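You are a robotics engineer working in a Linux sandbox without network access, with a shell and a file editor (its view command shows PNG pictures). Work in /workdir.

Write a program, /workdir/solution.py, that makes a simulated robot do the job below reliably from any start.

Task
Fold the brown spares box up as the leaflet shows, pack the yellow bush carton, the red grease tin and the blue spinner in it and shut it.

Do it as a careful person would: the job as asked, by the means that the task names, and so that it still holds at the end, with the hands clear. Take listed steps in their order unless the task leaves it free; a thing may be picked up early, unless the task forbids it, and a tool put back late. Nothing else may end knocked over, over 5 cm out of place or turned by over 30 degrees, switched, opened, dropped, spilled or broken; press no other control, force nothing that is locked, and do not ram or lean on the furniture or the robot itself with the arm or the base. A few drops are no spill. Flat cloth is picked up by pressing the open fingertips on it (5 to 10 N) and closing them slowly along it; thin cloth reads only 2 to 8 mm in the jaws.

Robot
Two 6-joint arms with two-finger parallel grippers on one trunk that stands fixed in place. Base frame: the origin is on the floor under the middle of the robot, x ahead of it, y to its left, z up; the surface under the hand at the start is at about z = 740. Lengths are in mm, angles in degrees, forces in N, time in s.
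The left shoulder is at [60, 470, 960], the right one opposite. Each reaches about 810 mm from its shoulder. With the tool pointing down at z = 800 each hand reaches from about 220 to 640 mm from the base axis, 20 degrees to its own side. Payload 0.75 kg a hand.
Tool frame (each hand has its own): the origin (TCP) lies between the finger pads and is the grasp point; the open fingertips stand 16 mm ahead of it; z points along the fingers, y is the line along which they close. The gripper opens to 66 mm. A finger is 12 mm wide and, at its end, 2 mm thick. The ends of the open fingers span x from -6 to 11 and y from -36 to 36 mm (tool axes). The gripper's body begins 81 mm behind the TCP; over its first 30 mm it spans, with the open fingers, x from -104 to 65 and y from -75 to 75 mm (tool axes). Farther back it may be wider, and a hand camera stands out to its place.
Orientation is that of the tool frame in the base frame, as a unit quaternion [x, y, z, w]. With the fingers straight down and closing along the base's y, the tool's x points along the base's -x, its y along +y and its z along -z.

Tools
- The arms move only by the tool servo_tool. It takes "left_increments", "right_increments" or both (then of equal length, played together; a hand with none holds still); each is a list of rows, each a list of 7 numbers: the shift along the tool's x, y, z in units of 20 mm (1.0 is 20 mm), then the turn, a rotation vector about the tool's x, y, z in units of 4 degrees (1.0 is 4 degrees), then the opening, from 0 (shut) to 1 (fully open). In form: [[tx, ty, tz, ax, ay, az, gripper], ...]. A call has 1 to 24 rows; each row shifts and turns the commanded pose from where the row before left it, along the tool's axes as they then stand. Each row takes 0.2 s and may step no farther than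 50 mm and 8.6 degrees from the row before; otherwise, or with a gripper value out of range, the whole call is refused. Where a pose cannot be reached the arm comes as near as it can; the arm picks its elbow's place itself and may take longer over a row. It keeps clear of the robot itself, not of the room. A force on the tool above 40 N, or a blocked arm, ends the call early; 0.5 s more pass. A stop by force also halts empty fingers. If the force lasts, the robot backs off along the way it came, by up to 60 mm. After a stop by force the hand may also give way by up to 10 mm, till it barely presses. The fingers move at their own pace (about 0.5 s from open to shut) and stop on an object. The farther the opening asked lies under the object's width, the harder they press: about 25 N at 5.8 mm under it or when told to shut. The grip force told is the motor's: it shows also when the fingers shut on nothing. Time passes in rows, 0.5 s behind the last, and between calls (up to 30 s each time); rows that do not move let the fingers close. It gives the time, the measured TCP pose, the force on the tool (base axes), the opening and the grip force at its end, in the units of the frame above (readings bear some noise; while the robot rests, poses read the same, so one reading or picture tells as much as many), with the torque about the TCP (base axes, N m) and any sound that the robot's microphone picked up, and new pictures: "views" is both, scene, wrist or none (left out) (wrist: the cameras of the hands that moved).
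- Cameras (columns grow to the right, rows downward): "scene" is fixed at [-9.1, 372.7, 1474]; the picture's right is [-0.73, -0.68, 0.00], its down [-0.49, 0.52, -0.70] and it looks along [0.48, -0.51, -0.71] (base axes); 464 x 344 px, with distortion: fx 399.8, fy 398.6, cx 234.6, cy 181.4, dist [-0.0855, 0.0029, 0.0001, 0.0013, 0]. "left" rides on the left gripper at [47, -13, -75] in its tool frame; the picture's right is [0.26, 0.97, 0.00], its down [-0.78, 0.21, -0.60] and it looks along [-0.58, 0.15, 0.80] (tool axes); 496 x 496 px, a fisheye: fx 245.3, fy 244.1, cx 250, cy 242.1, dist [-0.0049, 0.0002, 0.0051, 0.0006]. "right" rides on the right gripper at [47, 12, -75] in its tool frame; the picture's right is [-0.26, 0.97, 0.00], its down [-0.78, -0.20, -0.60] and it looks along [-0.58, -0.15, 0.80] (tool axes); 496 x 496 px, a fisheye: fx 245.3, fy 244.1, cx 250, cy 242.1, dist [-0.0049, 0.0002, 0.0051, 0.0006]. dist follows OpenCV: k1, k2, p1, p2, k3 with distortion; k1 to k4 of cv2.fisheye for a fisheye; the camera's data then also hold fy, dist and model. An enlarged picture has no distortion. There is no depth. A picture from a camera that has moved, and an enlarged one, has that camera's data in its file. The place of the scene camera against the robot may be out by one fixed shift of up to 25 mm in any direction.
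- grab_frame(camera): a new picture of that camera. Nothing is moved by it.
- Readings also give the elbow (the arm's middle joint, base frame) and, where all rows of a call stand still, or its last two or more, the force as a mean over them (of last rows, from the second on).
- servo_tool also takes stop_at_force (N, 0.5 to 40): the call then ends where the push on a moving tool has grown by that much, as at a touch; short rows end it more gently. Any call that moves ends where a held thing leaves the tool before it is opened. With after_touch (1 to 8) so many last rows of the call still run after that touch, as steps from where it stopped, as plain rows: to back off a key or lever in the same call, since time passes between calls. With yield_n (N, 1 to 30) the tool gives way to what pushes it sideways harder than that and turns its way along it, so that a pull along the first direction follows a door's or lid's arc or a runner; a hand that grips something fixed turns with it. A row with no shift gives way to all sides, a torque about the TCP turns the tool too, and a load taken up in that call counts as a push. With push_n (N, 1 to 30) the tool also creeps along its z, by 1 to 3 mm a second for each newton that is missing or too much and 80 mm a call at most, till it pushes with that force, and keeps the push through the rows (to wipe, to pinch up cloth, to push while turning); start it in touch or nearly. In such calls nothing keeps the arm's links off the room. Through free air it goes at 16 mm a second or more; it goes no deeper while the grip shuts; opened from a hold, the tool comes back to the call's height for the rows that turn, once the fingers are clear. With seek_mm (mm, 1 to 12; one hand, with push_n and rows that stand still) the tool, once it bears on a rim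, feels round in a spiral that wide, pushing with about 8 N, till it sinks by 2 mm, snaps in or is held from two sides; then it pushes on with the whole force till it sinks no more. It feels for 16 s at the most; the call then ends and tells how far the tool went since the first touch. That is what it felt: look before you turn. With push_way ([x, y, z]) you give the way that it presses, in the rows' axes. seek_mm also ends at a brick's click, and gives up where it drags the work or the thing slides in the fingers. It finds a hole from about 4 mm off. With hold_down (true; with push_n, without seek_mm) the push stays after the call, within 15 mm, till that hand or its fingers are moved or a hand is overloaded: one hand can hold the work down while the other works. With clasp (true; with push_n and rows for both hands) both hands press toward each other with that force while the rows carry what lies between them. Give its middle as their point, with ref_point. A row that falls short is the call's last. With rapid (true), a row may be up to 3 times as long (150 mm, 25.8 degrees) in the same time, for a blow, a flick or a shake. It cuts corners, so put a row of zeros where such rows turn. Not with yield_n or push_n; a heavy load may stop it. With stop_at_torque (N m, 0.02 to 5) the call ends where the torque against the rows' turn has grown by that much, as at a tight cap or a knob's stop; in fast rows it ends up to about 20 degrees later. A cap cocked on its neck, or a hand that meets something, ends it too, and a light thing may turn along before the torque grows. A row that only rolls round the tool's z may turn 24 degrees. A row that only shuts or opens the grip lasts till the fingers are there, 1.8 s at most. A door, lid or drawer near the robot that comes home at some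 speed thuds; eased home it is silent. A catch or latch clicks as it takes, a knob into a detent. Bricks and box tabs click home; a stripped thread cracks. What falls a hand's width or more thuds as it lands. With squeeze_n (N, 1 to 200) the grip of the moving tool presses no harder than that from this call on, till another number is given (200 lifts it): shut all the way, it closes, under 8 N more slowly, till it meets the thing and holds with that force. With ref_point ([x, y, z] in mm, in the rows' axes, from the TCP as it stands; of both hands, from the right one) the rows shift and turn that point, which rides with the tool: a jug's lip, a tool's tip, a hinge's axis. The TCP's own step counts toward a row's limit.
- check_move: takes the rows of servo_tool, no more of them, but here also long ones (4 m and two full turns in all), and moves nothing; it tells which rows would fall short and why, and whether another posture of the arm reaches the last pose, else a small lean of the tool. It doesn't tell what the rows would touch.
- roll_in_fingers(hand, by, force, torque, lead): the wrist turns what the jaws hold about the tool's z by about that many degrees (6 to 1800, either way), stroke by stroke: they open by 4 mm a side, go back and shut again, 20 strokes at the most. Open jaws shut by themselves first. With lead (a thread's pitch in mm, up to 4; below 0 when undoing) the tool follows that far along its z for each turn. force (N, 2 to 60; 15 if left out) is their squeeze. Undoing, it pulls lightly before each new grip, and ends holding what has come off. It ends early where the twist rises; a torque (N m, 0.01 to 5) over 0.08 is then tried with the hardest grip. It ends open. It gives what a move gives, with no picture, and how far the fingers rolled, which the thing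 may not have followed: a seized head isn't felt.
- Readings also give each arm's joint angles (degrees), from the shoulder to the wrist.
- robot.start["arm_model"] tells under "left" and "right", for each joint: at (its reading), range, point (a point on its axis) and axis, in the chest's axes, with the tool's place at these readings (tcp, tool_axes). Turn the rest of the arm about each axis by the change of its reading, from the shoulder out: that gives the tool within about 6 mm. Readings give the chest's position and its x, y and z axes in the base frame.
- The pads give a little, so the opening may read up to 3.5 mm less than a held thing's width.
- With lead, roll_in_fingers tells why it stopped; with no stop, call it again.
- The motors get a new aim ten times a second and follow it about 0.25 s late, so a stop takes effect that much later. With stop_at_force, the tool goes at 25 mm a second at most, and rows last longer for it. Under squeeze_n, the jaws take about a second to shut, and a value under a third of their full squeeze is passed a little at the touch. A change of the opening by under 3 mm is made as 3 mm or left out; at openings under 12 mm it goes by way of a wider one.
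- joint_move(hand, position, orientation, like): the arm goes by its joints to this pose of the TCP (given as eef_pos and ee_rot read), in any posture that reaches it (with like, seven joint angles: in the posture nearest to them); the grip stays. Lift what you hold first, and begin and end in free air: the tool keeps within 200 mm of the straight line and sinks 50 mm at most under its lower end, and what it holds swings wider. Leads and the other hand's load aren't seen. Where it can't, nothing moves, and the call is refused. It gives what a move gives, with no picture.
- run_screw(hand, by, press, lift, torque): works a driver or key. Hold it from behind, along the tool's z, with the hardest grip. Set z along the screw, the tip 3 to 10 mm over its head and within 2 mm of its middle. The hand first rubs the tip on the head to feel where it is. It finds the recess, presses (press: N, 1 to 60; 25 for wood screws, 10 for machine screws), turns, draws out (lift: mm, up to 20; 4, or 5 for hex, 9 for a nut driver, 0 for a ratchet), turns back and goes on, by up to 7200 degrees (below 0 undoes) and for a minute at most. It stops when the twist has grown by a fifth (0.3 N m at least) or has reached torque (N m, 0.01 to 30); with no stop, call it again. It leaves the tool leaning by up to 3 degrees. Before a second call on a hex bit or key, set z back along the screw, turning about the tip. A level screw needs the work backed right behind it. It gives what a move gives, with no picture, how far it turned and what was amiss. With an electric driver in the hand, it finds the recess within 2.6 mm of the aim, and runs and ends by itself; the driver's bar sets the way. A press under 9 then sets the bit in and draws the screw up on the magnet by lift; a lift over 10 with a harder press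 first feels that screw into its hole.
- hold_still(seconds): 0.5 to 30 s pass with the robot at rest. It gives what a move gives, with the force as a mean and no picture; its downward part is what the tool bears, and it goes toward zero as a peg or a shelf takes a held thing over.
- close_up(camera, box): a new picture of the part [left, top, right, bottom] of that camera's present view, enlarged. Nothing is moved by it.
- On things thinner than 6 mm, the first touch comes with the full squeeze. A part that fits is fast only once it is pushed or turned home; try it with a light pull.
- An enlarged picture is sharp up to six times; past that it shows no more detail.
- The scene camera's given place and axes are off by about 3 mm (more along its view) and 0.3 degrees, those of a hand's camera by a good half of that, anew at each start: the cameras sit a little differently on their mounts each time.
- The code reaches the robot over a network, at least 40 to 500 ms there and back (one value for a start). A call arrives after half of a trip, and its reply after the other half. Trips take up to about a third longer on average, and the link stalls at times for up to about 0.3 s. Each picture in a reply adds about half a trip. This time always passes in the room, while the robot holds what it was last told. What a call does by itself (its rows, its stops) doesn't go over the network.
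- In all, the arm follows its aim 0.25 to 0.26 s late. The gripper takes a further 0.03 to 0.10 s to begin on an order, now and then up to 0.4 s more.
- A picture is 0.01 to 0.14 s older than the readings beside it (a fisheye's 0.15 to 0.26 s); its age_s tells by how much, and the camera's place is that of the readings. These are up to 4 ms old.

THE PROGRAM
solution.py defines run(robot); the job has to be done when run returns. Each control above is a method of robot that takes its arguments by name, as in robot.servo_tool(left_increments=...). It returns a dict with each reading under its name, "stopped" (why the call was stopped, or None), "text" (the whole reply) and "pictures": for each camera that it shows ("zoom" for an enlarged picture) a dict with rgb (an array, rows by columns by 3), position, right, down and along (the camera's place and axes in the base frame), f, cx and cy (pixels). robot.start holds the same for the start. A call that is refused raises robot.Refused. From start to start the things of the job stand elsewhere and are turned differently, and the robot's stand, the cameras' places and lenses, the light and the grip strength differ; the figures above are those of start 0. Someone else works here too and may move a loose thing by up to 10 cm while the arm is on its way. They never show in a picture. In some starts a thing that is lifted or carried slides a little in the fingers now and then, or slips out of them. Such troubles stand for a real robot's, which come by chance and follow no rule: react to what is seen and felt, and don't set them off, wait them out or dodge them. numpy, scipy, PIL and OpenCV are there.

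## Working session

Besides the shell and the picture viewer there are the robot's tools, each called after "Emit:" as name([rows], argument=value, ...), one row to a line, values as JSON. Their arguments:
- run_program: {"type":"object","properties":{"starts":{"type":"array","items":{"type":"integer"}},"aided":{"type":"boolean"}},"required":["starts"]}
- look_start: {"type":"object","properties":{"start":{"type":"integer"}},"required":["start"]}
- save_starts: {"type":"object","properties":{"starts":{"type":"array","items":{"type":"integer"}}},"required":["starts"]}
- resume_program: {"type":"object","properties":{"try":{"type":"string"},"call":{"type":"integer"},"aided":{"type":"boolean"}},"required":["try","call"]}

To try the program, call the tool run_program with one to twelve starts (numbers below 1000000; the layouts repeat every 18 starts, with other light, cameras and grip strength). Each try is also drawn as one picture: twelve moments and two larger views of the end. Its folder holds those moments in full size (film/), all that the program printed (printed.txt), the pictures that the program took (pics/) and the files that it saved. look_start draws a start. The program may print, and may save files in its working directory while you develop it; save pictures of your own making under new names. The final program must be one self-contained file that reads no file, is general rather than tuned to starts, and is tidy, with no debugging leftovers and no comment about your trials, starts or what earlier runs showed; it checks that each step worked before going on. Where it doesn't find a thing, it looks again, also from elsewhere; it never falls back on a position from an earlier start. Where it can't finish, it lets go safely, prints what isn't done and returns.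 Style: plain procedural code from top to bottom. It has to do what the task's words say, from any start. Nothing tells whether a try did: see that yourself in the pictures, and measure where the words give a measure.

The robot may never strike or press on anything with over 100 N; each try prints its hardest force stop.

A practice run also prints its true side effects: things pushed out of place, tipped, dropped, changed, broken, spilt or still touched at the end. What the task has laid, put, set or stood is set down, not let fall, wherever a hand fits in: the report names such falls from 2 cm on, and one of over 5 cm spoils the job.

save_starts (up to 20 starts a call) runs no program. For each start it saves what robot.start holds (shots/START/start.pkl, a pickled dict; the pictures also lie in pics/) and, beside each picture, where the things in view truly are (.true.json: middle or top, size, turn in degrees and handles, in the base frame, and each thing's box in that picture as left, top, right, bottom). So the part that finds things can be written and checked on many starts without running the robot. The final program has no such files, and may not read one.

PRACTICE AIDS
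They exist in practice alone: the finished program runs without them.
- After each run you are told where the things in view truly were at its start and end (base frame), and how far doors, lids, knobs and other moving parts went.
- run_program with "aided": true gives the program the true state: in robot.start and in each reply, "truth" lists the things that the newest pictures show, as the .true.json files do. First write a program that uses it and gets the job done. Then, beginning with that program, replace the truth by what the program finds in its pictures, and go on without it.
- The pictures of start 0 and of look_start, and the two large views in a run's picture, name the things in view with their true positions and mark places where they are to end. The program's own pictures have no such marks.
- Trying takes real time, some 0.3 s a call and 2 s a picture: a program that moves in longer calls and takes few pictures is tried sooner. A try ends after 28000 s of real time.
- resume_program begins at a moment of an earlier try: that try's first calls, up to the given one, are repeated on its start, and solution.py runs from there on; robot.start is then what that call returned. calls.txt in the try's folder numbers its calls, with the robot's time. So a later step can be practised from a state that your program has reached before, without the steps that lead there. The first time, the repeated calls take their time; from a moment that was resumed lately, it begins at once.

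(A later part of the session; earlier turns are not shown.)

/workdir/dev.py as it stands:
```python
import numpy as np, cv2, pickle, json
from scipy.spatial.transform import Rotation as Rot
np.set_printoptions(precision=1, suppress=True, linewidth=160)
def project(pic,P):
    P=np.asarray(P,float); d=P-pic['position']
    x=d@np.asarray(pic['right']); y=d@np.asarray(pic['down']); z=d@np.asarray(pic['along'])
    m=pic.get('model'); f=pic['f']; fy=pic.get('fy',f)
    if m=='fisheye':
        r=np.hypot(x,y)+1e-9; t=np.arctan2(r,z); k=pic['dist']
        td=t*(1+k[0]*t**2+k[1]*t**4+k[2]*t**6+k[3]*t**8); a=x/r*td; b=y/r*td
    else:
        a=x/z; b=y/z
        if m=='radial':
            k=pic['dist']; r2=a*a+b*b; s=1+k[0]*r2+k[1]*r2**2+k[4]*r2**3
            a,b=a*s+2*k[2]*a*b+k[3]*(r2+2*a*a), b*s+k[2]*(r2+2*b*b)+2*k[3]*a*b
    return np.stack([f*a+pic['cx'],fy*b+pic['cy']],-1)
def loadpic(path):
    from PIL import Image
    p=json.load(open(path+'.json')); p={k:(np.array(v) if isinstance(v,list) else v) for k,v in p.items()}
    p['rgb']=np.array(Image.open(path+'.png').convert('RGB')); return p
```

View /workdir/v.png

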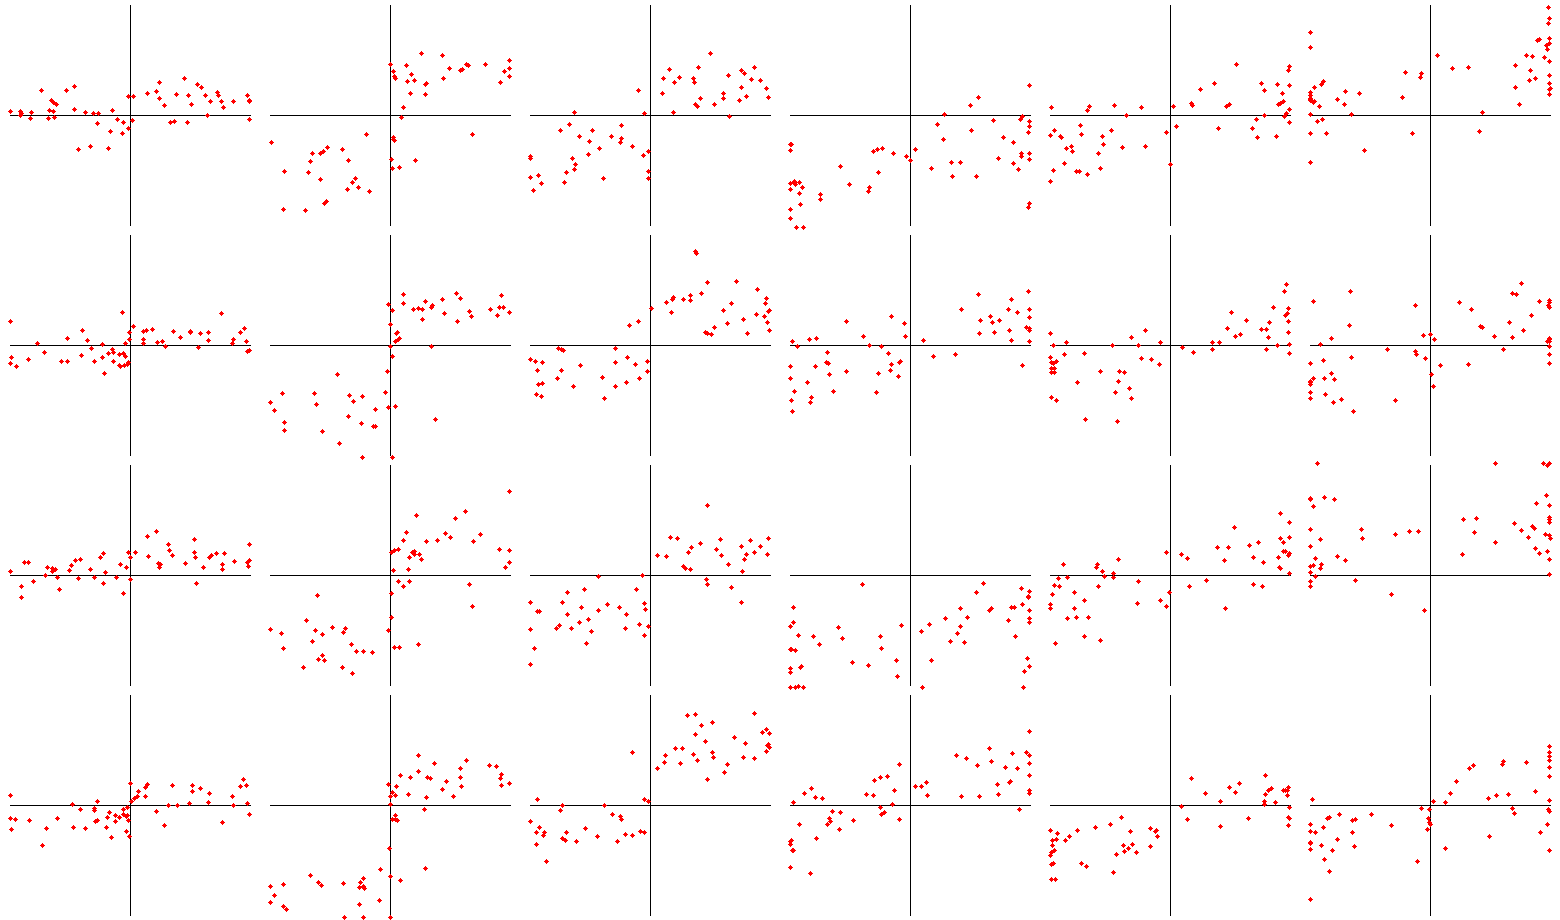

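```bash
cd /workdir; ls; wc -l *.py; cat lib.py arm.py
```

```text
__pycache__
arm.py
cal.py
dev.py
fitk.py
kin.py
last.sh
lib.py
m0.png
m1.png
model.py
mont.py
pics
rect.png
rect.py
reg.py
runs
shots
solution.py
start0
t1.py
tile.py
v.png
   91 arm.py
   53 cal.py
   20 dev.py
   33 fitk.py
   29 kin.py
   81 lib.py
   57 model.py
   11 mont.py
   15 rect.py
   20 reg.py
   12 solution.py
   10 t1.py
   14 tile.py
  446 total
import numpy as np, cv2, pickle, json, os
from scipy.spatial.transform import Rotation as Rot
from dev import project
np.set_printoptions(precision=1, suppress=True, linewidth=200)
S={'cmd':{}, 'grip':{}, 'last':None, 'n':0}
G={}
def log(*a):
    with open('log.txt','a') as f: print(*a,file=f)
def unit(v): v=np.asarray(v,float); return v/np.linalg.norm(v)
def rot(axis,deg): return Rot.from_rotvec(unit(axis)*np.radians(deg)).as_matrix()
X,Y,Z=np.eye(3)
DOWN=np.diag([-1.,1,-1])
def tool(z,y):
    z=unit(z); y=unit(y-z*np.dot(y,z)); return np.column_stack([np.cross(y,z),y,z])
def pose(h,r=None):
    r=r or S['last']; return np.array(r[h+'_eef_pos'],float),Rot.from_quat(r[h+'_ee_rot']).as_matrix()
def force(h): return np.array(S['last'].get(h+'_mean force',S['last'][h+'_ft_force']))
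def call(name,**k):
    r=getattr(G['robot'],name)(**k); S['n']+=1
    if 'left_eef_pos' in r: S['last']={a:b for a,b in r.items() if a not in('pictures','truth')}
    G['r']=r
    if r.get('truth'): S['truth']={t['name'].replace('brown spares box ','').replace('brown spares ',''):t for t in r['truth']}
    return r
def mark(tag=''):
    pickle.dump(S,open(f'state_{S["n"]}.pkl','wb')); log('== mark',S['n'],tag)
def begin(robot,resume=None):
    G['robot']=robot
    if resume:
        S.update(pickle.load(open(f'/workdir/runs/{resume[0]}/state_{resume[1]}.pkl','rb')))
    else:
        S['last']={a:b for a,b in robot.start.items() if a not in('pictures','truth')}
        for h in('left','right'): S['cmd'][h]=pose(h); S['grip'][h]=1.
        if robot.start.get('truth'): S['truth']={t['name'].replace('brown spares box ','').replace('brown spares ',''):t for t in robot.start['truth']}
def interp(a,b,t):
    return a[0]+(b[0]-a[0])*t, a[1]@Rot.from_rotvec(Rot.from_matrix(a[1].T@b[1]).as_rotvec()*t).as_matrix()
def play(paths,step=40,turn=8,**opt):
    """paths: {hand:[(p,R,grip),...]} of equal length, in commanded coordinates"""
    hands=list(paths); cur={h:(*S['cmd'][h],S['grip'][h]) for h in hands}; rows={h:[] for h in hands}; ps={h:[] for h in hands}
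    for k in range(len(paths[hands[0]])):
        n=1
        for h in hands:
            a,b=cur[h],paths[h][k]
            n=max(n,int(np.ceil(np.linalg.norm(b[0]-a[0])/step-1e-6)),int(np.ceil(np.degrees(Rot.from_matrix(a[1].T@b[1]).magnitude())/turn-1e-6)))
        for h in hands:
            a,b=cur[h],paths[h][k]; prev=a; g=a[2] if len(b)<3 or b[2] is None else b[2]
            for i in range(1,n+1):
                p,R=interp(a,b,i/n)
                rows[h].append([float(x) for x in np.r_[prev[1].T@(p-prev[0])/20,np.degrees(Rot.from_matrix(prev[1].T@R).as_rotvec())/4,a[2]+(g-a[2])*i/n]])
                prev=(p,R); ps[h].append((p,R))
            cur[h]=(b[0],b[1],g)
    N=len(rows[hands[0]]); views=opt.pop('views',None)
    for i in range(0,N,24):
        o=dict(opt)
        if views and i+24>=N: o['views']=views
        r=call('servo_tool',**{h+'_increments':rows[h][i:i+24] for h in hands},**o)
        for h in hands:
            j=min(i+24,N)-1; S['cmd'][h]=ps[h][j]; S['grip'][h]=rows[h][j][6]
        with open('trace.pkl','ab') as f: pickle.dump((S['n'],{h:ps[h][i:i+24] for h in hands},dict(S['cmd']),S['last']),f)
        t=r['text'].split('\n'); ex=[l for l in t if not l.startswith(('left_','right_','time','chest','left joints','right joints','stops so far'))]
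        if ex: log('   >>',S['n'],' | '.join(ex)[:400])
        if G.get('strict',1) and (r['stopped'] and 'stop_at_force' not in o or 'out of reach' in r['text']): raise RuntimeError('fault')
        if r['stopped']:
            for h in hands: S['cmd'][h]=pose(h)
            return r
    return r
def go(h,p,R=None,g=None,**opt):
    return play({h:[(np.array(p,float),S['cmd'][h][1] if R is None else R,g)]},**opt)
def show(h,tag=''):
    p,R=pose(h); c=S['cmd'][h]
    log(S['n'],tag,h,'p',p,'cmd-p',c[0]-p,'drot',np.degrees(Rot.from_matrix(c[1]@R.T).as_rotvec()),'F',force(h),'gap',S['last'][h+'_finger_gap'],S['last'][h+'_gripper_force'])
def grab(c):
    r=call('grab_frame',camera=c); return r['pictures'][c]
def zoom(P,half=60,cam='scene'):
    if 'scene' not in S: S['scene']={k:v for k,v in grab('scene').items() if k!='rgb'}
    p=project(S['scene'],P); p=np.clip(p,[half,half*.75],[464-half,344-half*.75])
    return call('close_up',camera='scene',box=[int(p[0]-half),int(p[1]-half*.75),int(p[0]+half),int(p[1]+half*.75)])['pictures']['zoom']
def angles():
    T=S.get('truth',{}); b=T.get('box')
    return (f"box {b['centre']} yaw {b['yaw']} tilt {b['tilt']} " if b else '')+' '.join(f"{k.replace('right','N').replace('left','F').replace(' ','_')}={t['now']:.0f}" for k,t in T.items() if 'now' in t)

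def wz(h,box=(130,110,370,290)): return call('close_up',camera=h,box=list(box))['pictures']['zoom']
from lib import *
import cal, model
SHOULDER={'left':np.array([60,470,960.]),'right':np.array([60,-470,960.])}
TIP=np.array([3.5,0,16.])
def chain(h,p,R):
    """joint points and axes for a TCP pose, wrist pitched down"""
    s=SHOULDER[h]; z=R[:,2]; w=p-200*z; d=w-s; rad=unit([d[0],d[1],0]); side=np.cross(Z,rad)
    L=min(np.linalg.norm(d),605.); a=np.arccos((306**2+L*L-300**2)/(2*306*L)); e=s+306*(rot(side,-np.degrees(a))@unit(d))
    f=unit(w-e); b=unit(np.cross(f,z))
    return np.array([s,s,e,w,w,w]),np.array([Z,side,side,f,b,z])
def basis(h,p,R):
    pts,axs=chain(h,p,R)
    return np.vstack([np.cross(axs,p-pts).T*np.pi/180,axs.T])
def true_of(h,p,R):
    c=S.get('cal',{}).get(h)
    if c is None: return p,R
    x=basis(h,p,R)@c[:6]; return p+x[:3]+c[12:15]+R@S.get('mountk',0*c[6:9]).__mul__(c[6:9]),Rot.from_rotvec(np.radians(x[3:])).as_matrix()@R
def read_of(h,p,R):
    a,B=p,R
    for i in range(4):
        q,Q=true_of(h,a,B); a=a+p-q; B=R@Q.T@B
    return a,B
def tip(h):
    p,R=true_of(h,*pose(h)); return p+R@TIP,R
def cmdtip(h):
    p,R=true_of(h,*S['cmd'][h]); return p+R@TIP,R
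def conv(h,w):
    p,R=read_of(h,np.asarray(w[0],float)-w[1]@TIP,w[1]); return (p,R,w[2] if len(w)>2 else None)
def path(h,ws,**o): return play({h:[conv(h,w) for w in ws]},**o)
def both(wl,wr,**o): return play({'left':[conv('left',w) for w in wl],'right':[conv('right',w) for w in wr]},**o)
def mv(h,p,R=None,g=None,**o): return path(h,[(p,cmdtip(h)[1] if R is None else R,g)],**o)
def rel(h,d,g=None,**o): c=cmdtip(h); return mv(h,c[0]+d,c[1],g,**o)
def settle(h,p,R=None,g=None,tol=1.,n=5,**o):
    R=cmdtip(h)[1] if R is None else R
    mv(h,p,R,g,**o)
    for i in range(n):
        e=p-tip(h)[0]
        if np.linalg.norm(e)<tol: break
        rel(h,e*.9)
def joints(h,p,R):
    pts,axs=chain(h,p,R); s,e,w=pts[0],pts[2],pts[3]; side,f,b,z=axs[2:]
    sg=lambda a,c,n: np.degrees(np.arctan2(np.cross(a,c)@n,a@c))
    return np.array([np.linalg.norm(w-s),sg(side,b,f),sg(f,z,b),sg(b,R[:,1],z)])
def calibrate():
    Rb,tb=cal.boxpose(S['truth']); S['box']=(Rb,tb); S['cal']={}; got={}
    go('left',[230,330,1000],DOWN)
    for h,sg in(('right',1),('left',-1)):
        A=[];b=[]; d=None
        for off,tilt,ax,spin in [((-30,-20,170),0,X,0),((0,0,120),30,X,90),((0,0,110),50,X,0),((-40,0,130),30,-Y,45),((-30,-50,110),25,Y,45)]:
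            R=rot(ax*([sg,1,1]),tilt)@rot(Z,spin*sg)@DOWN
            if h=='left': R=rot(X,-15)@R
            p=tb+np.array(off)*[1,sg,1]+([0,70,0] if h=='left' else 0)
            play({h:[(p,R,1),(p,R,1),(p,R,1)]}); pic=grab(h); p,R=pose(h)
            M=np.hstack([basis(h,p,R),np.block([[R,0*R],[0*R,R*.15]]),np.eye(6)[:,:3]*.5]); x0=np.zeros(6) if d is None else M@d
            rg=np.random.default_rng(0); x,a,n,m=max((cal.fit(pic,p,Rb,tb,x0=x0+rg.normal(size=6)*[3,3,3,2.5,2.5,3]*(k>0)) for k in range(6)),key=lambda r:r[1]); W=np.array([1,1,1,3,3,3])
            if a<.85*n: log('bad fit',a,n); continue
            A.append(M*W[:,None]); b.append(x*W)
            AA=np.vstack(A); bb=np.concatenate(b); d=np.linalg.solve(AA.T@AA+np.eye(15)*.05,AA.T@bb); e=AA@d-bb
        d[12:]*=.5
        got[h]=d; log(h,d,'rms',np.sqrt((e**2).mean()))
        go(h,[330,-250,980] if sg>0 else [200,300,1000],DOWN)
    S['cal']=got
def W(u,v,z=0): return S['box'][1]+S['box'][0]@np.array([u,v,z],float)
def B(p): return S['box'][0].T@(p-S['box'][1])
def WR(R): return S['box'][0]@R
def st(h,tag=''):
    p,R=tip(h); c=cmdtip(h)[0]
    log(S['n'],tag,h[0],'tip',B(p),'cmd-',S['box'][0].T@(c-p),'F',force(h).round(),'gap',S['last'][h+'_finger_gap'],S['last'][h+'_gripper_force'],'|',brief())
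SHORT={'right side':'sN','left side':'sF','right front ear':'eNF','left front ear':'eFF','right back ear':'eNB','left back ear':'eFB','front wall':'fw','wall top':'top','inner wall':'in','back wall':'bk','lid':'lid','right lid wing':'wN','left lid wing':'wF','lid flap':'tk'}
def brief():
    T=S.get('truth',{}); b=T.get('box'); s=''
    if b: s=f"box{B(np.array(b['centre'])+[0,0,.5]).round()} y{(b['yaw']%360)-180:.0f} t{b['tilt']} "
    return s+' '.join(f"{SHORT.get(k,k)}={t['now']:.0f}" for k,t in sorted(T.items()) if 'now' in t and abs(t['now'])>=1)

def arc(h,piv,ax,degs,g=None,**o):
    c=cmdtip(h); off=c[0]-tip(h)[0]; t=tip(h)[0]
    return path(h,[(piv+rot(ax,a)@(t-piv)+off,rot(ax,a)@c[1],g) for a in degs],**o)
def wait(h,s,tag=''):
    call('hold_still',seconds=s); st(h,f'wait{s}'+tag)
def now(n): return S['truth'][{v:k for k,v in SHORT.items()}[n]]['now']
def boxtruth():
    T=S['truth']; b=T['box']; yaw=None
    try:
        A=[];Bv=[]
        for k,uv in(('right side',(-81.5,0)),('left side',(81.5,0)),('front wall',(0,86.5)),('back wall',(0,-86.5))):
            if k in T: A.append(complex(*uv)); Bv.append(complex(*T[k]['pivot'][:2]))
        A.append(0); Bv.append(complex(*b['centre'][:2])); A=np.array(A); Bv=np.array(Bv)
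        ys=[np.angle(complex(*T[k]['axis'][:2])/z) for k,z in(('right side',1j),('left side',-1j),('front wall',1),('back wall',-1)) if k in T]
        z=np.exp(1j*np.mean(ys+[np.radians(b['yaw']%360-180)])); t=(Bv-z*A).mean()
        S['box']=(rot(Z,np.degrees(np.angle(z))),np.array([t.real,t.imag,749.5]))
    except Exception as e: log('boxtruth',e)
```

```bash
cd /workdir; cat model.py cal.py kin.py dev.py solution.py last.sh tile.py; ls runs shots/0 shots/0/pics
```

```text
import numpy as np, cv2
from scipy.spatial.transform import Rotation as Rot
from dev import project
ZB=749.5; HT=1.5
def mirror(poly): return [(-u,v) for u,v in poly][::-1]
SIDE=[(81.5,-83.5),(132.3,-83.5),(132.3,83.5),(81.5,83.5)]
EARF=[(85,83.5),(130.8,83.5),(130.8,123),(120.8,143),(85,143)]
EARB=[(u,-v) for u,v in EARF][::-1]
WING=[(77.5,-294.5),(120,-278),(120,-192),(112,-175),(103,-161),(95,-151.5),(86,-146),(77.5,-144.5)]
# name: parent, hinge point, hinge axis, outline (counter-clockwise, flat blank)
PANELS={
 'base':(None,None,None,[(-81.5,-86.5),(81.5,-86.5),(81.5,86.5),(-81.5,86.5)]),
 'sideF':('base',(81.5,0),(0,-1),SIDE),'sideN':('base',(-81.5,0),(0,1),mirror(SIDE)),
 'earFF':('sideF',(0,83.5),(1,0),EARF),'earNF':('sideN',(0,83.5),(1,0),mirror(EARF)),
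 'earFB':('sideF',(0,-83.5),(-1,0),EARB),'earNB':('sideN',(0,-83.5),(-1,0),mirror(EARB)),
 'front':('base',(0,86.5),(1,0),[(-81.5,86.5),(81.5,86.5),(83,93),(83,137.8),(-83,137.8),(-83,93)]),
 'top':('front',(0,137.8),(1,0),[(-79,137.8),(79,137.8),(79,144.6),(-79,144.6)]),
 'inner':('top',(0,144.6),(1,0),[(-79,144.6),(79,144.6),(76,193.8),(62,193.8),(60,196.8),(30,196.8),(28,193.8),(-28,193.8),(-30,196.8),(-60,196.8),(-62,193.8),(-76,193.8)]),
 'back':('base',(0,-86.5),(-1,0),[(-81.5,-138),(81.5,-138),(81.5,-86.5),(-81.5,-86.5)]),
 'lid':('back',(0,-138),(-1,0),[(-77.5,-301),(77.5,-301),(77.5,-138),(-77.5,-138)]),
 'wingF':('lid',(77.5,0),(0,-1),WING),'wingN':('lid',(-77.5,0),(0,1),mirror(WING)),
 'tuck':('lid',(0,-301),(-1,0),[(-61,-343),(61,-343),(72,-301),(-72,-301)])}
SLOTS=[[(26.5,77.5),(26.5,82.3),(63,82.3),(63,77.5)]]; SLOTS.append(mirror(SLOTS[0]))
def frames(ang):
    F={}
    for n,(par,pt,ax,_) in PANELS.items():
        if par is None: F[n]=(np.eye(3),np.zeros(3)); continue
        r=Rot.from_rotvec(np.array([*ax,0.])*np.radians(ang.get(n,0))).as_matrix(); p=np.array([*pt,0.])
        R,t=F[par]; F[n]=(R@r,R@(p-r@p)+t)
    return F
def inside(poly,P):
    poly=np.array(poly,float); a=poly; b=np.roll(poly,-1,0); x=P[:,:1]; y=P[:,1:2]
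    c=((a[:,1]>y)!=(b[:,1]>y))&(x<(b[:,0]-a[:,0])*(y-a[:,1])/(b[:,1]-a[:,1]+1e-12)+a[:,0])
    return c.sum(1)%2==1
def samples(step=5):
    out=[]
    for n,(_,_,_,poly) in PANELS.items():
        for pl in [poly]+(SLOTS if n=='base' else []):
            pl=np.array(pl,float)
            for a,b in zip(pl,np.roll(pl,-1,0)):
                L=np.linalg.norm(b-a); k=int(L/step)
                if L<4: continue
                k=max(k,1); t=(b-a)/L
                for i in range(k):
                    p=a+(b-a)*(i+.5)/k; q=(p+np.array([t[1],-t[0]])*.7)[None]
                    crease=pl.shape[0]==len(poly) and np.allclose(pl,poly) and any(inside(P[3],q)[0] for m,P in PANELS.items() if m!=n)
                    out.append((n,p,t,crease))
    return out
SM=samples()
if __name__=='__main__':
    from PIL import Image
    im=np.array(Image.open('rect.png')); 
    for n,p,t,cr in SM:
        x=(p[0]/1.005+ (899-502)/3+17.3-150+150)*3; 
        x=(p[0]/1.005)*3+(899-502); y=646.5-p[1]/1.005*3
        cv2.circle(im,(int(x),int(y)),2,(0,0,255) if cr else (255,0,0),-1)
    Image.fromarray(np.rot90(im)).save('v.png')
import sys,pickle
from model import *
np.set_printoptions(precision=1, suppress=True, linewidth=200)
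from PIL import Image
E_=[s for s in SM if not s[3]]
P0=np.array([[*s[1],HT] for s in E_]); N0=np.array([[s[2][1],-s[2][0],0] for s in E_])
def fingermask(pic):
    g=cv2.GaussianBlur(pic['rgb'].astype(np.float32).max(2),(0,0),1); return g
def fit(pic,tcp,Rb,tb,x0=None,draw=None):
    rgb=pic['rgb'].astype(np.float32)
    L=cv2.GaussianBlur(rgb[...,0],(0,0),.7)
    W=P0@Rb.T+tb; WN=N0@Rb.T
    def cam(x):
        R=Rot.from_rotvec(np.radians(x[3:])).as_matrix(); c=dict(pic)
        c['position']=tcp+x[:3]+R@(pic['position']-tcp)
        for k in('right','down','along'): c[k]=R@pic[k]
        return c
    x=np.zeros(6) if x0 is None else x0.copy()
    for rng in (24,18,12,8,6,4,3,2,2):
        c=cam(x); q=project(c,W); t=project(c,W+np.cross([0,0,1],WN)*.5)-q; n=np.c_[t[:,1],-t[:,0]]; n/=np.linalg.norm(n,axis=1)[:,None]
        n*=np.sign(((project(c,W+WN*.5)-q)*n).sum(1))[:,None]
        s=np.arange(-rng-1,rng+1.01,.5); Q=(q[:,None]+n[:,None]*s[None,:,None]).astype(np.float32)
        pr=cv2.remap(L,Q[...,0],Q[...,1],cv2.INTER_LINEAR)
        g=(pr[:,:-4]-pr[:,4:]); ss=s[2:-2]; k=np.argmax(g*np.exp(-.5*(ss/rng)**2),1); i=np.arange(len(q))
        kk=np.clip(k,1,g.shape[1]-2); d=ss[kk]+.5*np.clip(.5*(g[i,kk-1]-g[i,kk+1])/(g[i,kk-1]-2*g[i,kk]+g[i,kk+1]-1e-6),-1,1)
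        ok=(g[i,k]>15)&(np.linalg.norm(q-[pic['cx'],pic['cy']],axis=1)<250)&(q>3).all(1)&(q<492).all(1)&(pr[i,np.minimum(k+7,len(s)-1)]>38)
        tgt=q+n*d[:,None]
        for it in range(4):
            f=lambda x:((project(cam(x),W)-tgt)*n).sum(1)[ok]
            r=f(x); J=np.stack([(f(x+e*.01)-r)/.01 for e in np.eye(6)],1); w=1/(1+(r/(rng/5))**2)**2
            x=x-np.linalg.solve((J.T*w)@J+np.eye(6)*1e-2,(J.T*w)@r)
    r=f(x)
    if draw is not None:
        im=pic['rgb'].copy()
        for p,o in zip(project(cam(x),W),ok):
            if 0<p[0]<495 and 0<p[1]<495: im[int(p[1]+.5),int(p[0]+.5)]=(0,255,0) if o else (255,0,0)
        draw.append(im)
    return x,(np.abs(r)<1).sum(),ok.sum(),np.median(np.abs(r))
def boxpose(T):
    c=np.array(T['box']['centre'],float); num=0;den=0
    A=[];B=[]
    for k,uv in(('box',(0,0)),('right side',(-107,0)),('left side',(107,0)),('front wall',(0,112.2)),('back wall',(0,-112.2)),('inner wall',(0,169.5)),('lid',(0,-219.5)),('lid flap',(0,-321.5)),('wall top',(0,141.2)),('right back ear',(-107.5,-111.5)),('left back ear',(107.5,-111.5))):
        if k in T: A.append(complex(*uv)); B.append(complex(*T[k]['centre'][:2]))
    A=np.array(A);B=np.array(B); z=np.sum((B-B.mean())*np.conj(A-A.mean())); z/=abs(z); t=B.mean()-z*A.mean()
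    return Rot.from_rotvec([0,0,np.angle(z)]).as_matrix(),np.array([t.real,t.imag,ZB])
if __name__=='__main__':
    data,T=pickle.load(open(sys.argv[1]+'/cal.pkl','rb')); Rb,tb=boxpose(T); ims=[]; out=[]
    for h,r,pic in data:
        tcp=np.array(r[h+'_eef_pos']); R=Rot.from_quat(r[h+'_ee_rot']).as_matrix()
        x,a,b,m=fit(pic,tcp,Rb,tb,draw=ims); out.append((h,r,x,a,b,m))
        print(h[0],x[:3],x[3:],'tool',R.T@x[:3],R.T@x[3:],a,b,round(m,2),np.array(r[h+'_joint angles'])[[0,1,3,4,5,6]].round())
    pickle.dump(out,open(sys.argv[1]+'/err.pkl','wb'))
    Image.fromarray(np.vstack([np.hstack(ims[i*3:i*3+3]) for i in range(2)])).save('v.png')
# offline kinematics for reach planning
import numpy as np, pickle
from scipy.spatial.transform import Rotation as Rot
AM=pickle.load(open('/workdir/shots/0/start.pkl','rb'))['arm_model']
IDX=[0,1,3,4,5,6]
def fk(h,q,full=False):
    m=AM[h]; R=np.eye(3); t=np.zeros(3); pts=[]; axs=[]
    for i,a in zip(IDX,q):
        ax=np.array(m['axis'][i]); ax/=np.linalg.norm(ax); p=np.array(m['point'][i])
        pts.append(R@p+t+[0,0,960]); axs.append(R@ax)
        r=Rot.from_rotvec(ax*np.radians(a-m['at'][i])).as_matrix()
        t=R@(p-r@p)+t; R=R@r
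    P=R@np.array(m['tcp'])+t+[0,0,960]; RR=R@np.array(m['tool_axes']).T
    return (P,RR,np.array(pts),np.array(axs)) if full else (P,RR)
def ik(h,p,R,q0=None):
    m=AM[h]; q=np.array([m['at'][i] for i in IDX]) if q0 is None else np.array(q0,float)
    lo,hi=np.array([m['range'][i] for i in IDX]).T
    for it in range(150):
        P,RR,pts,axs=fk(h,q,True)
        e=np.r_[p-P,200*Rot.from_matrix(R@RR.T).as_rotvec()]
        if np.linalg.norm(e)<.05: break
        J=np.vstack([np.cross(axs,P-pts).T,200*axs.T])
        dq=np.degrees(np.linalg.solve(J.T@J+25*np.eye(6),J.T@e)); dq*=min(1,12/np.abs(dq).max())
        q=np.clip(q+dq,lo,hi)
    return q,np.linalg.norm(e)
if __name__=='__main__':
    np.set_printoptions(precision=1,suppress=True)
    for h in ('left','right'):
        P,R,pts,axs=fk(h,[0,0,90,0,0,0],True); print(h,P,R,pts,axs,sep='\n')
import numpy as np, cv2, pickle, json
from scipy.spatial.transform import Rotation as Rot
np.set_printoptions(precision=1, suppress=True, linewidth=160)
def project(pic,P):
    P=np.asarray(P,float); d=P-pic['position']
    x=d@np.asarray(pic['right']); y=d@np.asarray(pic['down']); z=d@np.asarray(pic['along'])
    m=pic.get('model'); f=pic['f']; fy=pic.get('fy',f)
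    if m=='fisheye':
        r=np.hypot(x,y)+1e-9; t=np.arctan2(r,z); k=pic['dist']
        td=t*(1+k[0]*t**2+k[1]*t**4+k[2]*t**6+k[3]*t**8); a=x/r*td; b=y/r*td
    else:
        a=x/z; b=y/z
        if m=='radial':
            k=pic['dist']; r2=a*a+b*b; s=1+k[0]*r2+k[1]*r2**2+k[4]*r2**3
            a,b=a*s+2*k[2]*a*b+k[3]*(r2+2*a*a), b*s+k[2]*(r2+2*b*b)+2*k[3]*a*b
    return np.stack([f*a+pic['cx'],fy*b+pic['cy']],-1)
def loadpic(path):
    from PIL import Image
    p=json.load(open(path+'.json')); p={k:(np.array(v) if isinstance(v,list) else v) for k,v in p.items()}
    p['rgb']=np.array(Image.open(path+'.png').convert('RGB')); return p
import sys; sys.path.insert(0,'/workdir')
from arm import *
def run(robot):
    begin(robot); G['strict']=0
    rg=np.random.default_rng(1)
    for k in range(12):
        c={}
        for h,sg in(('right',1),('left',-1)):
            c[h]=(np.array([rg.uniform(300,440),-sg*rg.uniform(130,300),rg.uniform(860,930)]),rot(X,sg*rg.uniform(-5,35))@rot(Y,rg.uniform(-20,15))@rot(Z,sg*rg.uniform(0,90))@DOWN)
        play({h:[(*c[h],1)] for h in c})
        for j in range(4):
            play({h:[(c[h][0]+rg.normal(size=3)*(12,4)[j%2],Rot.from_rotvec(rg.normal(size=3)*(.06,.02)[j%2]).as_matrix()@c[h][1],1)]*(1+k%2) for h in c})
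d=$(ls -d /workdir/runs/*/ | tail -1); echo $d; cut -c1-230 $d/log.txt | tail -${1:-70}; n=${2:-9}; f=$(ls $d/pics/*${3:-zoom}.png 2>/dev/null| tail -$n); [ -n "$f" ] && python3 /workdir/tile.py 3 ${4:-1} $f; tail -5 $d/printed.txt | cut -c1-300
import sys, numpy as np
from PIL import Image, ImageDraw
def tile(files,out,cols=3,scale=1.0):
    ims=[Image.open(f).convert('RGB') for f in files]
    if scale!=1: ims=[i.resize((int(i.width*scale),int(i.height*scale)),Image.LANCZOS) for i in ims]
    w=max(i.width for i in ims); h=max(i.height for i in ims)
    rows=(len(ims)+cols-1)//cols
    o=Image.new('RGB',(w*min(cols,len(ims)),h*rows))
    for k,i in enumerate(ims):
        ImageDraw.Draw(i).text((3,3),files[k].split('/')[-1][:-4],fill=(255,255,0))
        o.paste(i,((k%cols)*w,(k//cols)*h))
    o.save(out)
if __name__=='__main__':
    tile(sys.argv[3:],'/workdir/v.png',int(sys.argv[1]),float(sys.argv[2]))
runs:
002_start8
003_start1
004_start17
005_start17
006_start17
007_start17
008_start17
009_start17
010_start17
011_start17
012_start11
012_start16

shots/0:
pics
start.pkl

shots/0/pics:
000_left.json
000_left.png
000_left.true.json
000_right.json
000_right.png
000_right.true.json
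000_scene.json
000_scene.png
000_scene.true.json
```

View /workdir/start0/pics/000_scene.png

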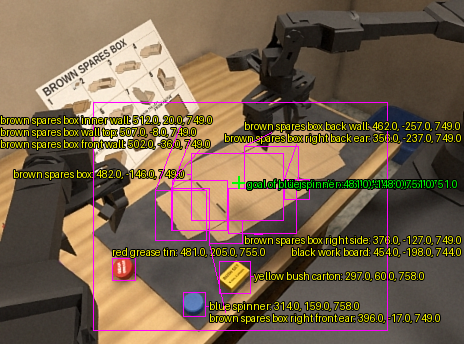

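```bash
cd /workdir; ls runs/007_start17 runs/007_start17/* | head -80; cat runs/010_start17/log.txt | cut -c1-220 | tail -40; cat shots/0/pics/000_scene.true.json | head -c 5000
```

```text
runs/007_start17/calls.txt
runs/007_start17/film.png
runs/007_start17/log.txt
runs/007_start17/printed.txt
runs/007_start17/solution.py
runs/007_start17/state_23.pkl
runs/007_start17/state_35.pkl
runs/007_start17/state_39.pkl
runs/007_start17/state_44.pkl
runs/007_start17/state_55.pkl
runs/007_start17/state_66.pkl
runs/007_start17/state_77.pkl

runs/007_start17:
calls.txt
film
film.png
log.txt
pics
printed.txt
solution.py
state_23.pkl
state_35.pkl
state_39.pkl
state_44.pkl
state_55.pkl
state_66.pkl
state_77.pkl

runs/007_start17/film:
00_0s.png
01_16s.png
02_29s.png
03_44s.png
04_55s.png
05_69s.png
06_93s.png
07_114s.png
08_130s.png
09_152s.png
10_174s.png
11_187s.png

runs/007_start17/pics:
000_left.json
000_left.png
000_right.json
000_right.png
000_scene.json
000_scene.png
003_right.json
003_right.png
006_right.json
006_right.png
008_right.json
008_right.png
011_right.json
011_right.png
013_right.json
013_right.png
017_left.json
017_left.png
020_left.json
020_left.png
022_left.json
022_left.png
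025_left.json
025_left.png
027_left.json
027_left.png
035_right.json
035_right.png
043_zoom.json
043_zoom.png
046_zoom.json
046_zoom.png
048_zoom.json
048_zoom.png
062_zoom.json
062_zoom.png
 [ -0.8  -2.5 -57.2]]
37  r tip [-105.6    1.     3.2] cmd- [ -5.6  -3.1 -10. ] F [-3. -6. 15.] gap 53.8 8.2 | box[-0.  1.  0.] y1 t0 sN=8
38  r tip [-105.     1.2    6.8] cmd- [ -5.5  -3.2 -10.1] F [-5. -7. 14.] gap 53.4 7.2 | box[-0.  1.  0.] y1 t0 sN=17
39  r tip [-103.9    1.4   10.5] cmd- [ -5.4  -3.4 -10.4] F [-5. -6. 15.] gap 53.0 6.0 | box[-0.  1.  0.] y1 t0 sN=25
40  r tip [-103.2    1.7   13.6] cmd- [ -4.4  -3.8 -10.3] F [-1. -1. 14.] gap 50.3 5.8 | box[-0.  1.  0.] y1 t0 sN=33
41  r tip [-103.     1.9   16.7] cmd- [ -2.4  -3.9 -10.3] F [-6. -7. 14.] gap 47.6 6.8 | box[-0.  1.  0.] y1 t0 sN=40
42  r tip [-100.3    1.9   19.3] cmd- [-2.6 -4.  -9.8] F [-6. -5. 15.] gap 47.6 6.3 | box[-0.  1.  0.] y1 t0 sN=48
43 rot r tip [-100.3    1.9   19.3] cmd- [-2.6 -4.  -9.8] F [-6. -5. 15.] gap 47.6 6.3 | box[-0.  1.  0.] y1 t0 sN=48
== mark 45 up50
47 open r tip [-103.3    3.4   24.8] cmd- [ 0.3 -5.5 -9.3] F [ 1.  1. 12.] gap 63.6 0.0 | box[-0.  1.  0.] y1 t0 sN=22
48 released r tip [-111.3   -2.9   58.2] cmd- [-1.6  1.   7.2] F [10.  8. -6.] gap 65.5 0.1 | box[-0.  1.  0.] y1 t0 sN=22
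49 wait2 r tip [-111.9   -3.2   58.8] cmd- [-1.1  1.3  6.7] F [ 9.  8. -6.] gap 65.5 0.1 | box[-0.  1.  0.] y1 t0 sN=22
50 wait10 r tip [-112.6   -3.1   60.2] cmd- [-0.4  1.2  5.3] F [ 8.  7. -6.] gap 65.5 0.1 | box[-0.  1.  0.] y1 t0 sN=22
== mark 50 rel50
54 pinch r tip [-89.3  -0.4  22. ] cmd- [-1.4  1.2 -1.9] F [-2. -4.  3.] gap 0.8 0.1 | box[21. -1.  0.] y-1 t0 sN=17
55 to90 r tip [-81.   -0.4  27.1] cmd- [-0.5  0.4 -2.1] F [-4. -6.  2.] gap 0.8 0.2 | box[21. -1.  0.] y-1 t0 sN=17
58 open r tip [-89.8  -0.7  19.5] cmd- [-2.3  0.7  3.1] F [ 3.  8. -5.] gap 52.6 0.0 | box[10.  3.  5.] y1 t3 bk=1 sN=12
59 released r tip [-114.7   -0.    76.5] cmd- [-4.8  0.   5.1] F [ 3.  7. -5.] gap 52.6 0.0 | box[9. 3. 0.] y1 t0 sN=18
60 wait10 r tip [-115.4   -1.1   77.2] cmd- [-4.1  1.1  4.4] F [ 3.  6. -5.] gap 52.6 0.0 | box[9. 3. 0.] y1 t0 sN=18
== mark 60 rel90
63 pinch r tip [-89.2   1.8  23.6] cmd- [-2.9 -1.8 -0.9] F [-2. -4.  3.] gap 0.4 0.0 | box[30.  2.  0.] y0 t0 sN=21
64 to110 r tip [-72.7   0.   25.1] cmd- [-0.3 -0.  -1.6] F [-7. -7.  3.] gap 0.4 0.1 | box[30.  2.  0.] y0 t0 sN=21
67 open r tip [-83.   -1.3  19.6] cmd- [-0.7  1.3  5.3] F [ 5.  6. -5.] gap 52.3 0.0 | box[29.  2.  1.] y0 t0 sN=20
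68 released r tip [-90.1  -3.   81.2] cmd- [0.7 3.  8.5] F [ 1.  0. -6.] gap 52.3 0.0 | box[29.  2.  1.] y0 t0 sN=20
69 wait10 r tip [-88.9  -1.6  84.1] cmd- [-0.4  1.6  5.5] F [ 1.  2. -6.] gap 52.3 0.1 | box[29.  2.  1.] y0 t0 sN=20
== mark 69 rel110
73 pinch r tip [-89.5   2.5  23.3] cmd- [-0.6 -1.4 -2.7] F [-2. -4.  3.] gap 0.0 26.0 | box[29.  2.  1.] y0 t0 sN=20
74 to125 r tip [-66.6   0.2  21.4] cmd- [-0.6 -0.2 -0.9] F [-9. -8.  3.] gap 0.0 25.9 | box[29.  2.  1.] y0 t0 sN=20
77 open r tip [-77.3  -1.1  18.3] cmd- [0.2 1.1 6.3] F [ 6.  7. -5.] gap 53.0 0.1 | box[29.  2.  1.] y0 t0 sN=20
78 released r tip [-69.2  -1.2  79.4] cmd- [3.3 1.2 9.3] F [ 1.  1. -6.] gap 53.0 0.1 | box[29.  2.  1.] y0 t0 sN=20
79 wait10 r tip [-68.   -0.8  82.2] cmd- [2.1 0.8 6.4] F [ 2.  2. -6.] gap 53.0 0.1 | box[29.  2.  1.] y0 t0 sN=20
== mark 79 rel125
83 pinch r tip [-91.9   1.7  21.2] cmd- [-0.8  0.7 -1.2] F [-2. -4.  3.] gap 0.0 0.0 | box[30.  2.  0.] y0 t0 sN=20
84 to138 r tip [-62.6   1.1  18. ] cmd- [-0.3 -1.1 -1.3] F [-11.  -8.   5.] gap 0.0 0.0 | box[30.  2.  0.] y0 t0 sN=20
87 open r tip [-72.8   0.1  16.2] cmd- [ 1.1 -0.1  6.8] F [ 9.  9. -6.] gap 52.3 0.0 | box[30.  2.  0.] y0 t0 sN=20
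88 released r tip [-49.    0.1  73.9] cmd- [ 2.6 -0.1  8.9] F [ 0.  1. -6.] gap 52.3 0.0 | box[30.  2.  0.] y0 t0 sN=20
89 wait10 r tip [-47.5   1.1  77.3] cmd- [ 1.2 -1.1  5.5] F [ 1.  1. -5.] gap 52.3 0.0 | box[30.  2.  0.] y0 t0 sN=20
== mark 89 rel138
90 wait30 r tip [-46.5   1.8  80.5] cmd- [ 0.2 -1.8  2.3] F [ 3.  3. -2.] gap 52.3 0.0 | box[30.  2.  0.] y0 t0 sN=20
91 wait30 r tip [-46.    1.8  81.9] cmd- [-0.3 -1.8  0.9] F [ 1.  1. -1.] gap 52.3 0.1 | box[30.  2.  0.] y0 t0 sN=20
{"time_s": 0.0, "things": [{"name": "brown spares box", "centre": [482.0, -146.0, 749.0], "size": [163.0, 173.0, 3.0], "yaw": 170.0, "tilt": 0, "foot_top_z": [748.0, 751.0], "box": [191, 153, 283, 220]}, {"name": "yellow bush carton", "centre": [297.0, 60.0, 758.0], "size": [56.0, 36.0, 20.0], "yaw": -88.0, "tilt": 0, "foot_top_z": [748.0, 768.0], "box": [219, 261, 250, 293]}, {"name": "brown spares box inside", "top": [481.0, -148.0, 751.0], "size": [136.0, 136.0], "yaw": 170.0}, {"name": "red grease tin", "centre": [481.0, 205.0, 755.0], "size": [44.0, 44.0, 20.0], "yaw": -33.0, "tilt": 15, "foot_top_z": [737.0, 773.0], "box": [112, 258, 135, 280]}, {"name": "blue spinner", "centre": [314.0, 159.0, 758.0], "size": [42.0, 42.0, 20.0], "yaw": -101.0, "tilt": 0, "foot_top_z": [748.0, 768.0], "box": [183, 292, 205, 316]}, {"name": "brown spares box right side", "centre": [376.0, -127.0, 749.0], "moves": "turns", "axis": [0.18, 0.98, 0.0], "pivot": [401.0, -132.0, 749.0], "now": -0.0, "shut_open": [90.0, 0.0], "box": [228, 188, 296, 233]}, {"name": "purple plug", "centre": [543.0, 291.0, 746.0], "size": [12.0, 12.0, 50.0], "yaw": 90.0, "tilt": 90, "foot_top_z": [740.0, 752.0]}, {"name": "brown spares box right front ear", "centre": [396.0, -17.0, 749.0], "handles": [[405.0, 5.0, 749.0]], "moves":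 "turns", "axis": [0.98, -0.18, 0.0], "pivot": [390.0, -45.0, 749.0], "now": -0.0, "shut_open": [90.0, 0.0], "box": [209, 220, 242, 243]}, {"name": "red plug", "centre": [543.0, 333.0, 746.0], "size": [12.0, 12.0, 50.0], "yaw": 90.0, "tilt": 90, "foot_top_z": [740.0, 752.0]}, {"name": "white plug", "centre": [543.0, 375.0, 746.0], "size": [12.0, 12.0, 50.0], "yaw": 90.0, "tilt": 90, "foot_top_z": [740.0, 752.0]}, {"name": "brown spares box right back ear", "centre": [356.0, -237.0, 749.0], "handles": [[357.0, -260.0, 749.0]], "moves": "turns", "axis": [-0.98, 0.18, 0.0], "pivot": [361.0, -209.0, 749.0], "now": 0.0, "shut_open": [90.0, 0.0], "box": [284, 179, 309, 199]}, {"name": "black work board", "centre": [454.0, -198.0, 744.0], "size": [780.0, 350.0, 8.0], "yaw": -89.0, "tilt": 0, "foot_top_z": [740.0, 748.0], "box": [93, 102, 387, 330]}, {"name": "brown spares box front wall", "centre": [502.0, -36.0, 749.0], "moves": "turns", "axis": [0.98, -0.18, 0.0], "pivot": [497.0, -61.0, 749.0], "now": -0.0, "shut_open": [90.0, 0.0], "box": [172, 180, 227, 230]}, {"name": "brown spares box wall top", "centre": [507.0, -8.0, 749.0], "moves": "turns", "axis": [0.98, -0.18, 0.0], "pivot": [506.0, -11.0, 749.0], "now": 0.0, "shut_open": [90.0, 0.0], "box": [171, 188, 209, 230]}, {"name": "brown spares box back wall", "centre": [462.0, -257.0, 749.0], "moves": "turns", "axis": [-0.98, 0.18, 0.0], "pivot": [466.0, -232.0, 749.0], "now": -0.0, "shut_open": [90.0, 0.0], "box": [244, 146, 298, 188]}, {"name": "brown spares box inner wall", "centre": [512.0, 20.0, 749.0], "handles": [[515.0, 37.0, 749.0]], "moves": "turns", "axis": [0.98, -0.18, 0.0], "pivot": [507.0, -4.0, 749.0], "now": 0.0, "shut_open": [90.0, 0.0], "box": [155, 190, 206, 240]}]}
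```

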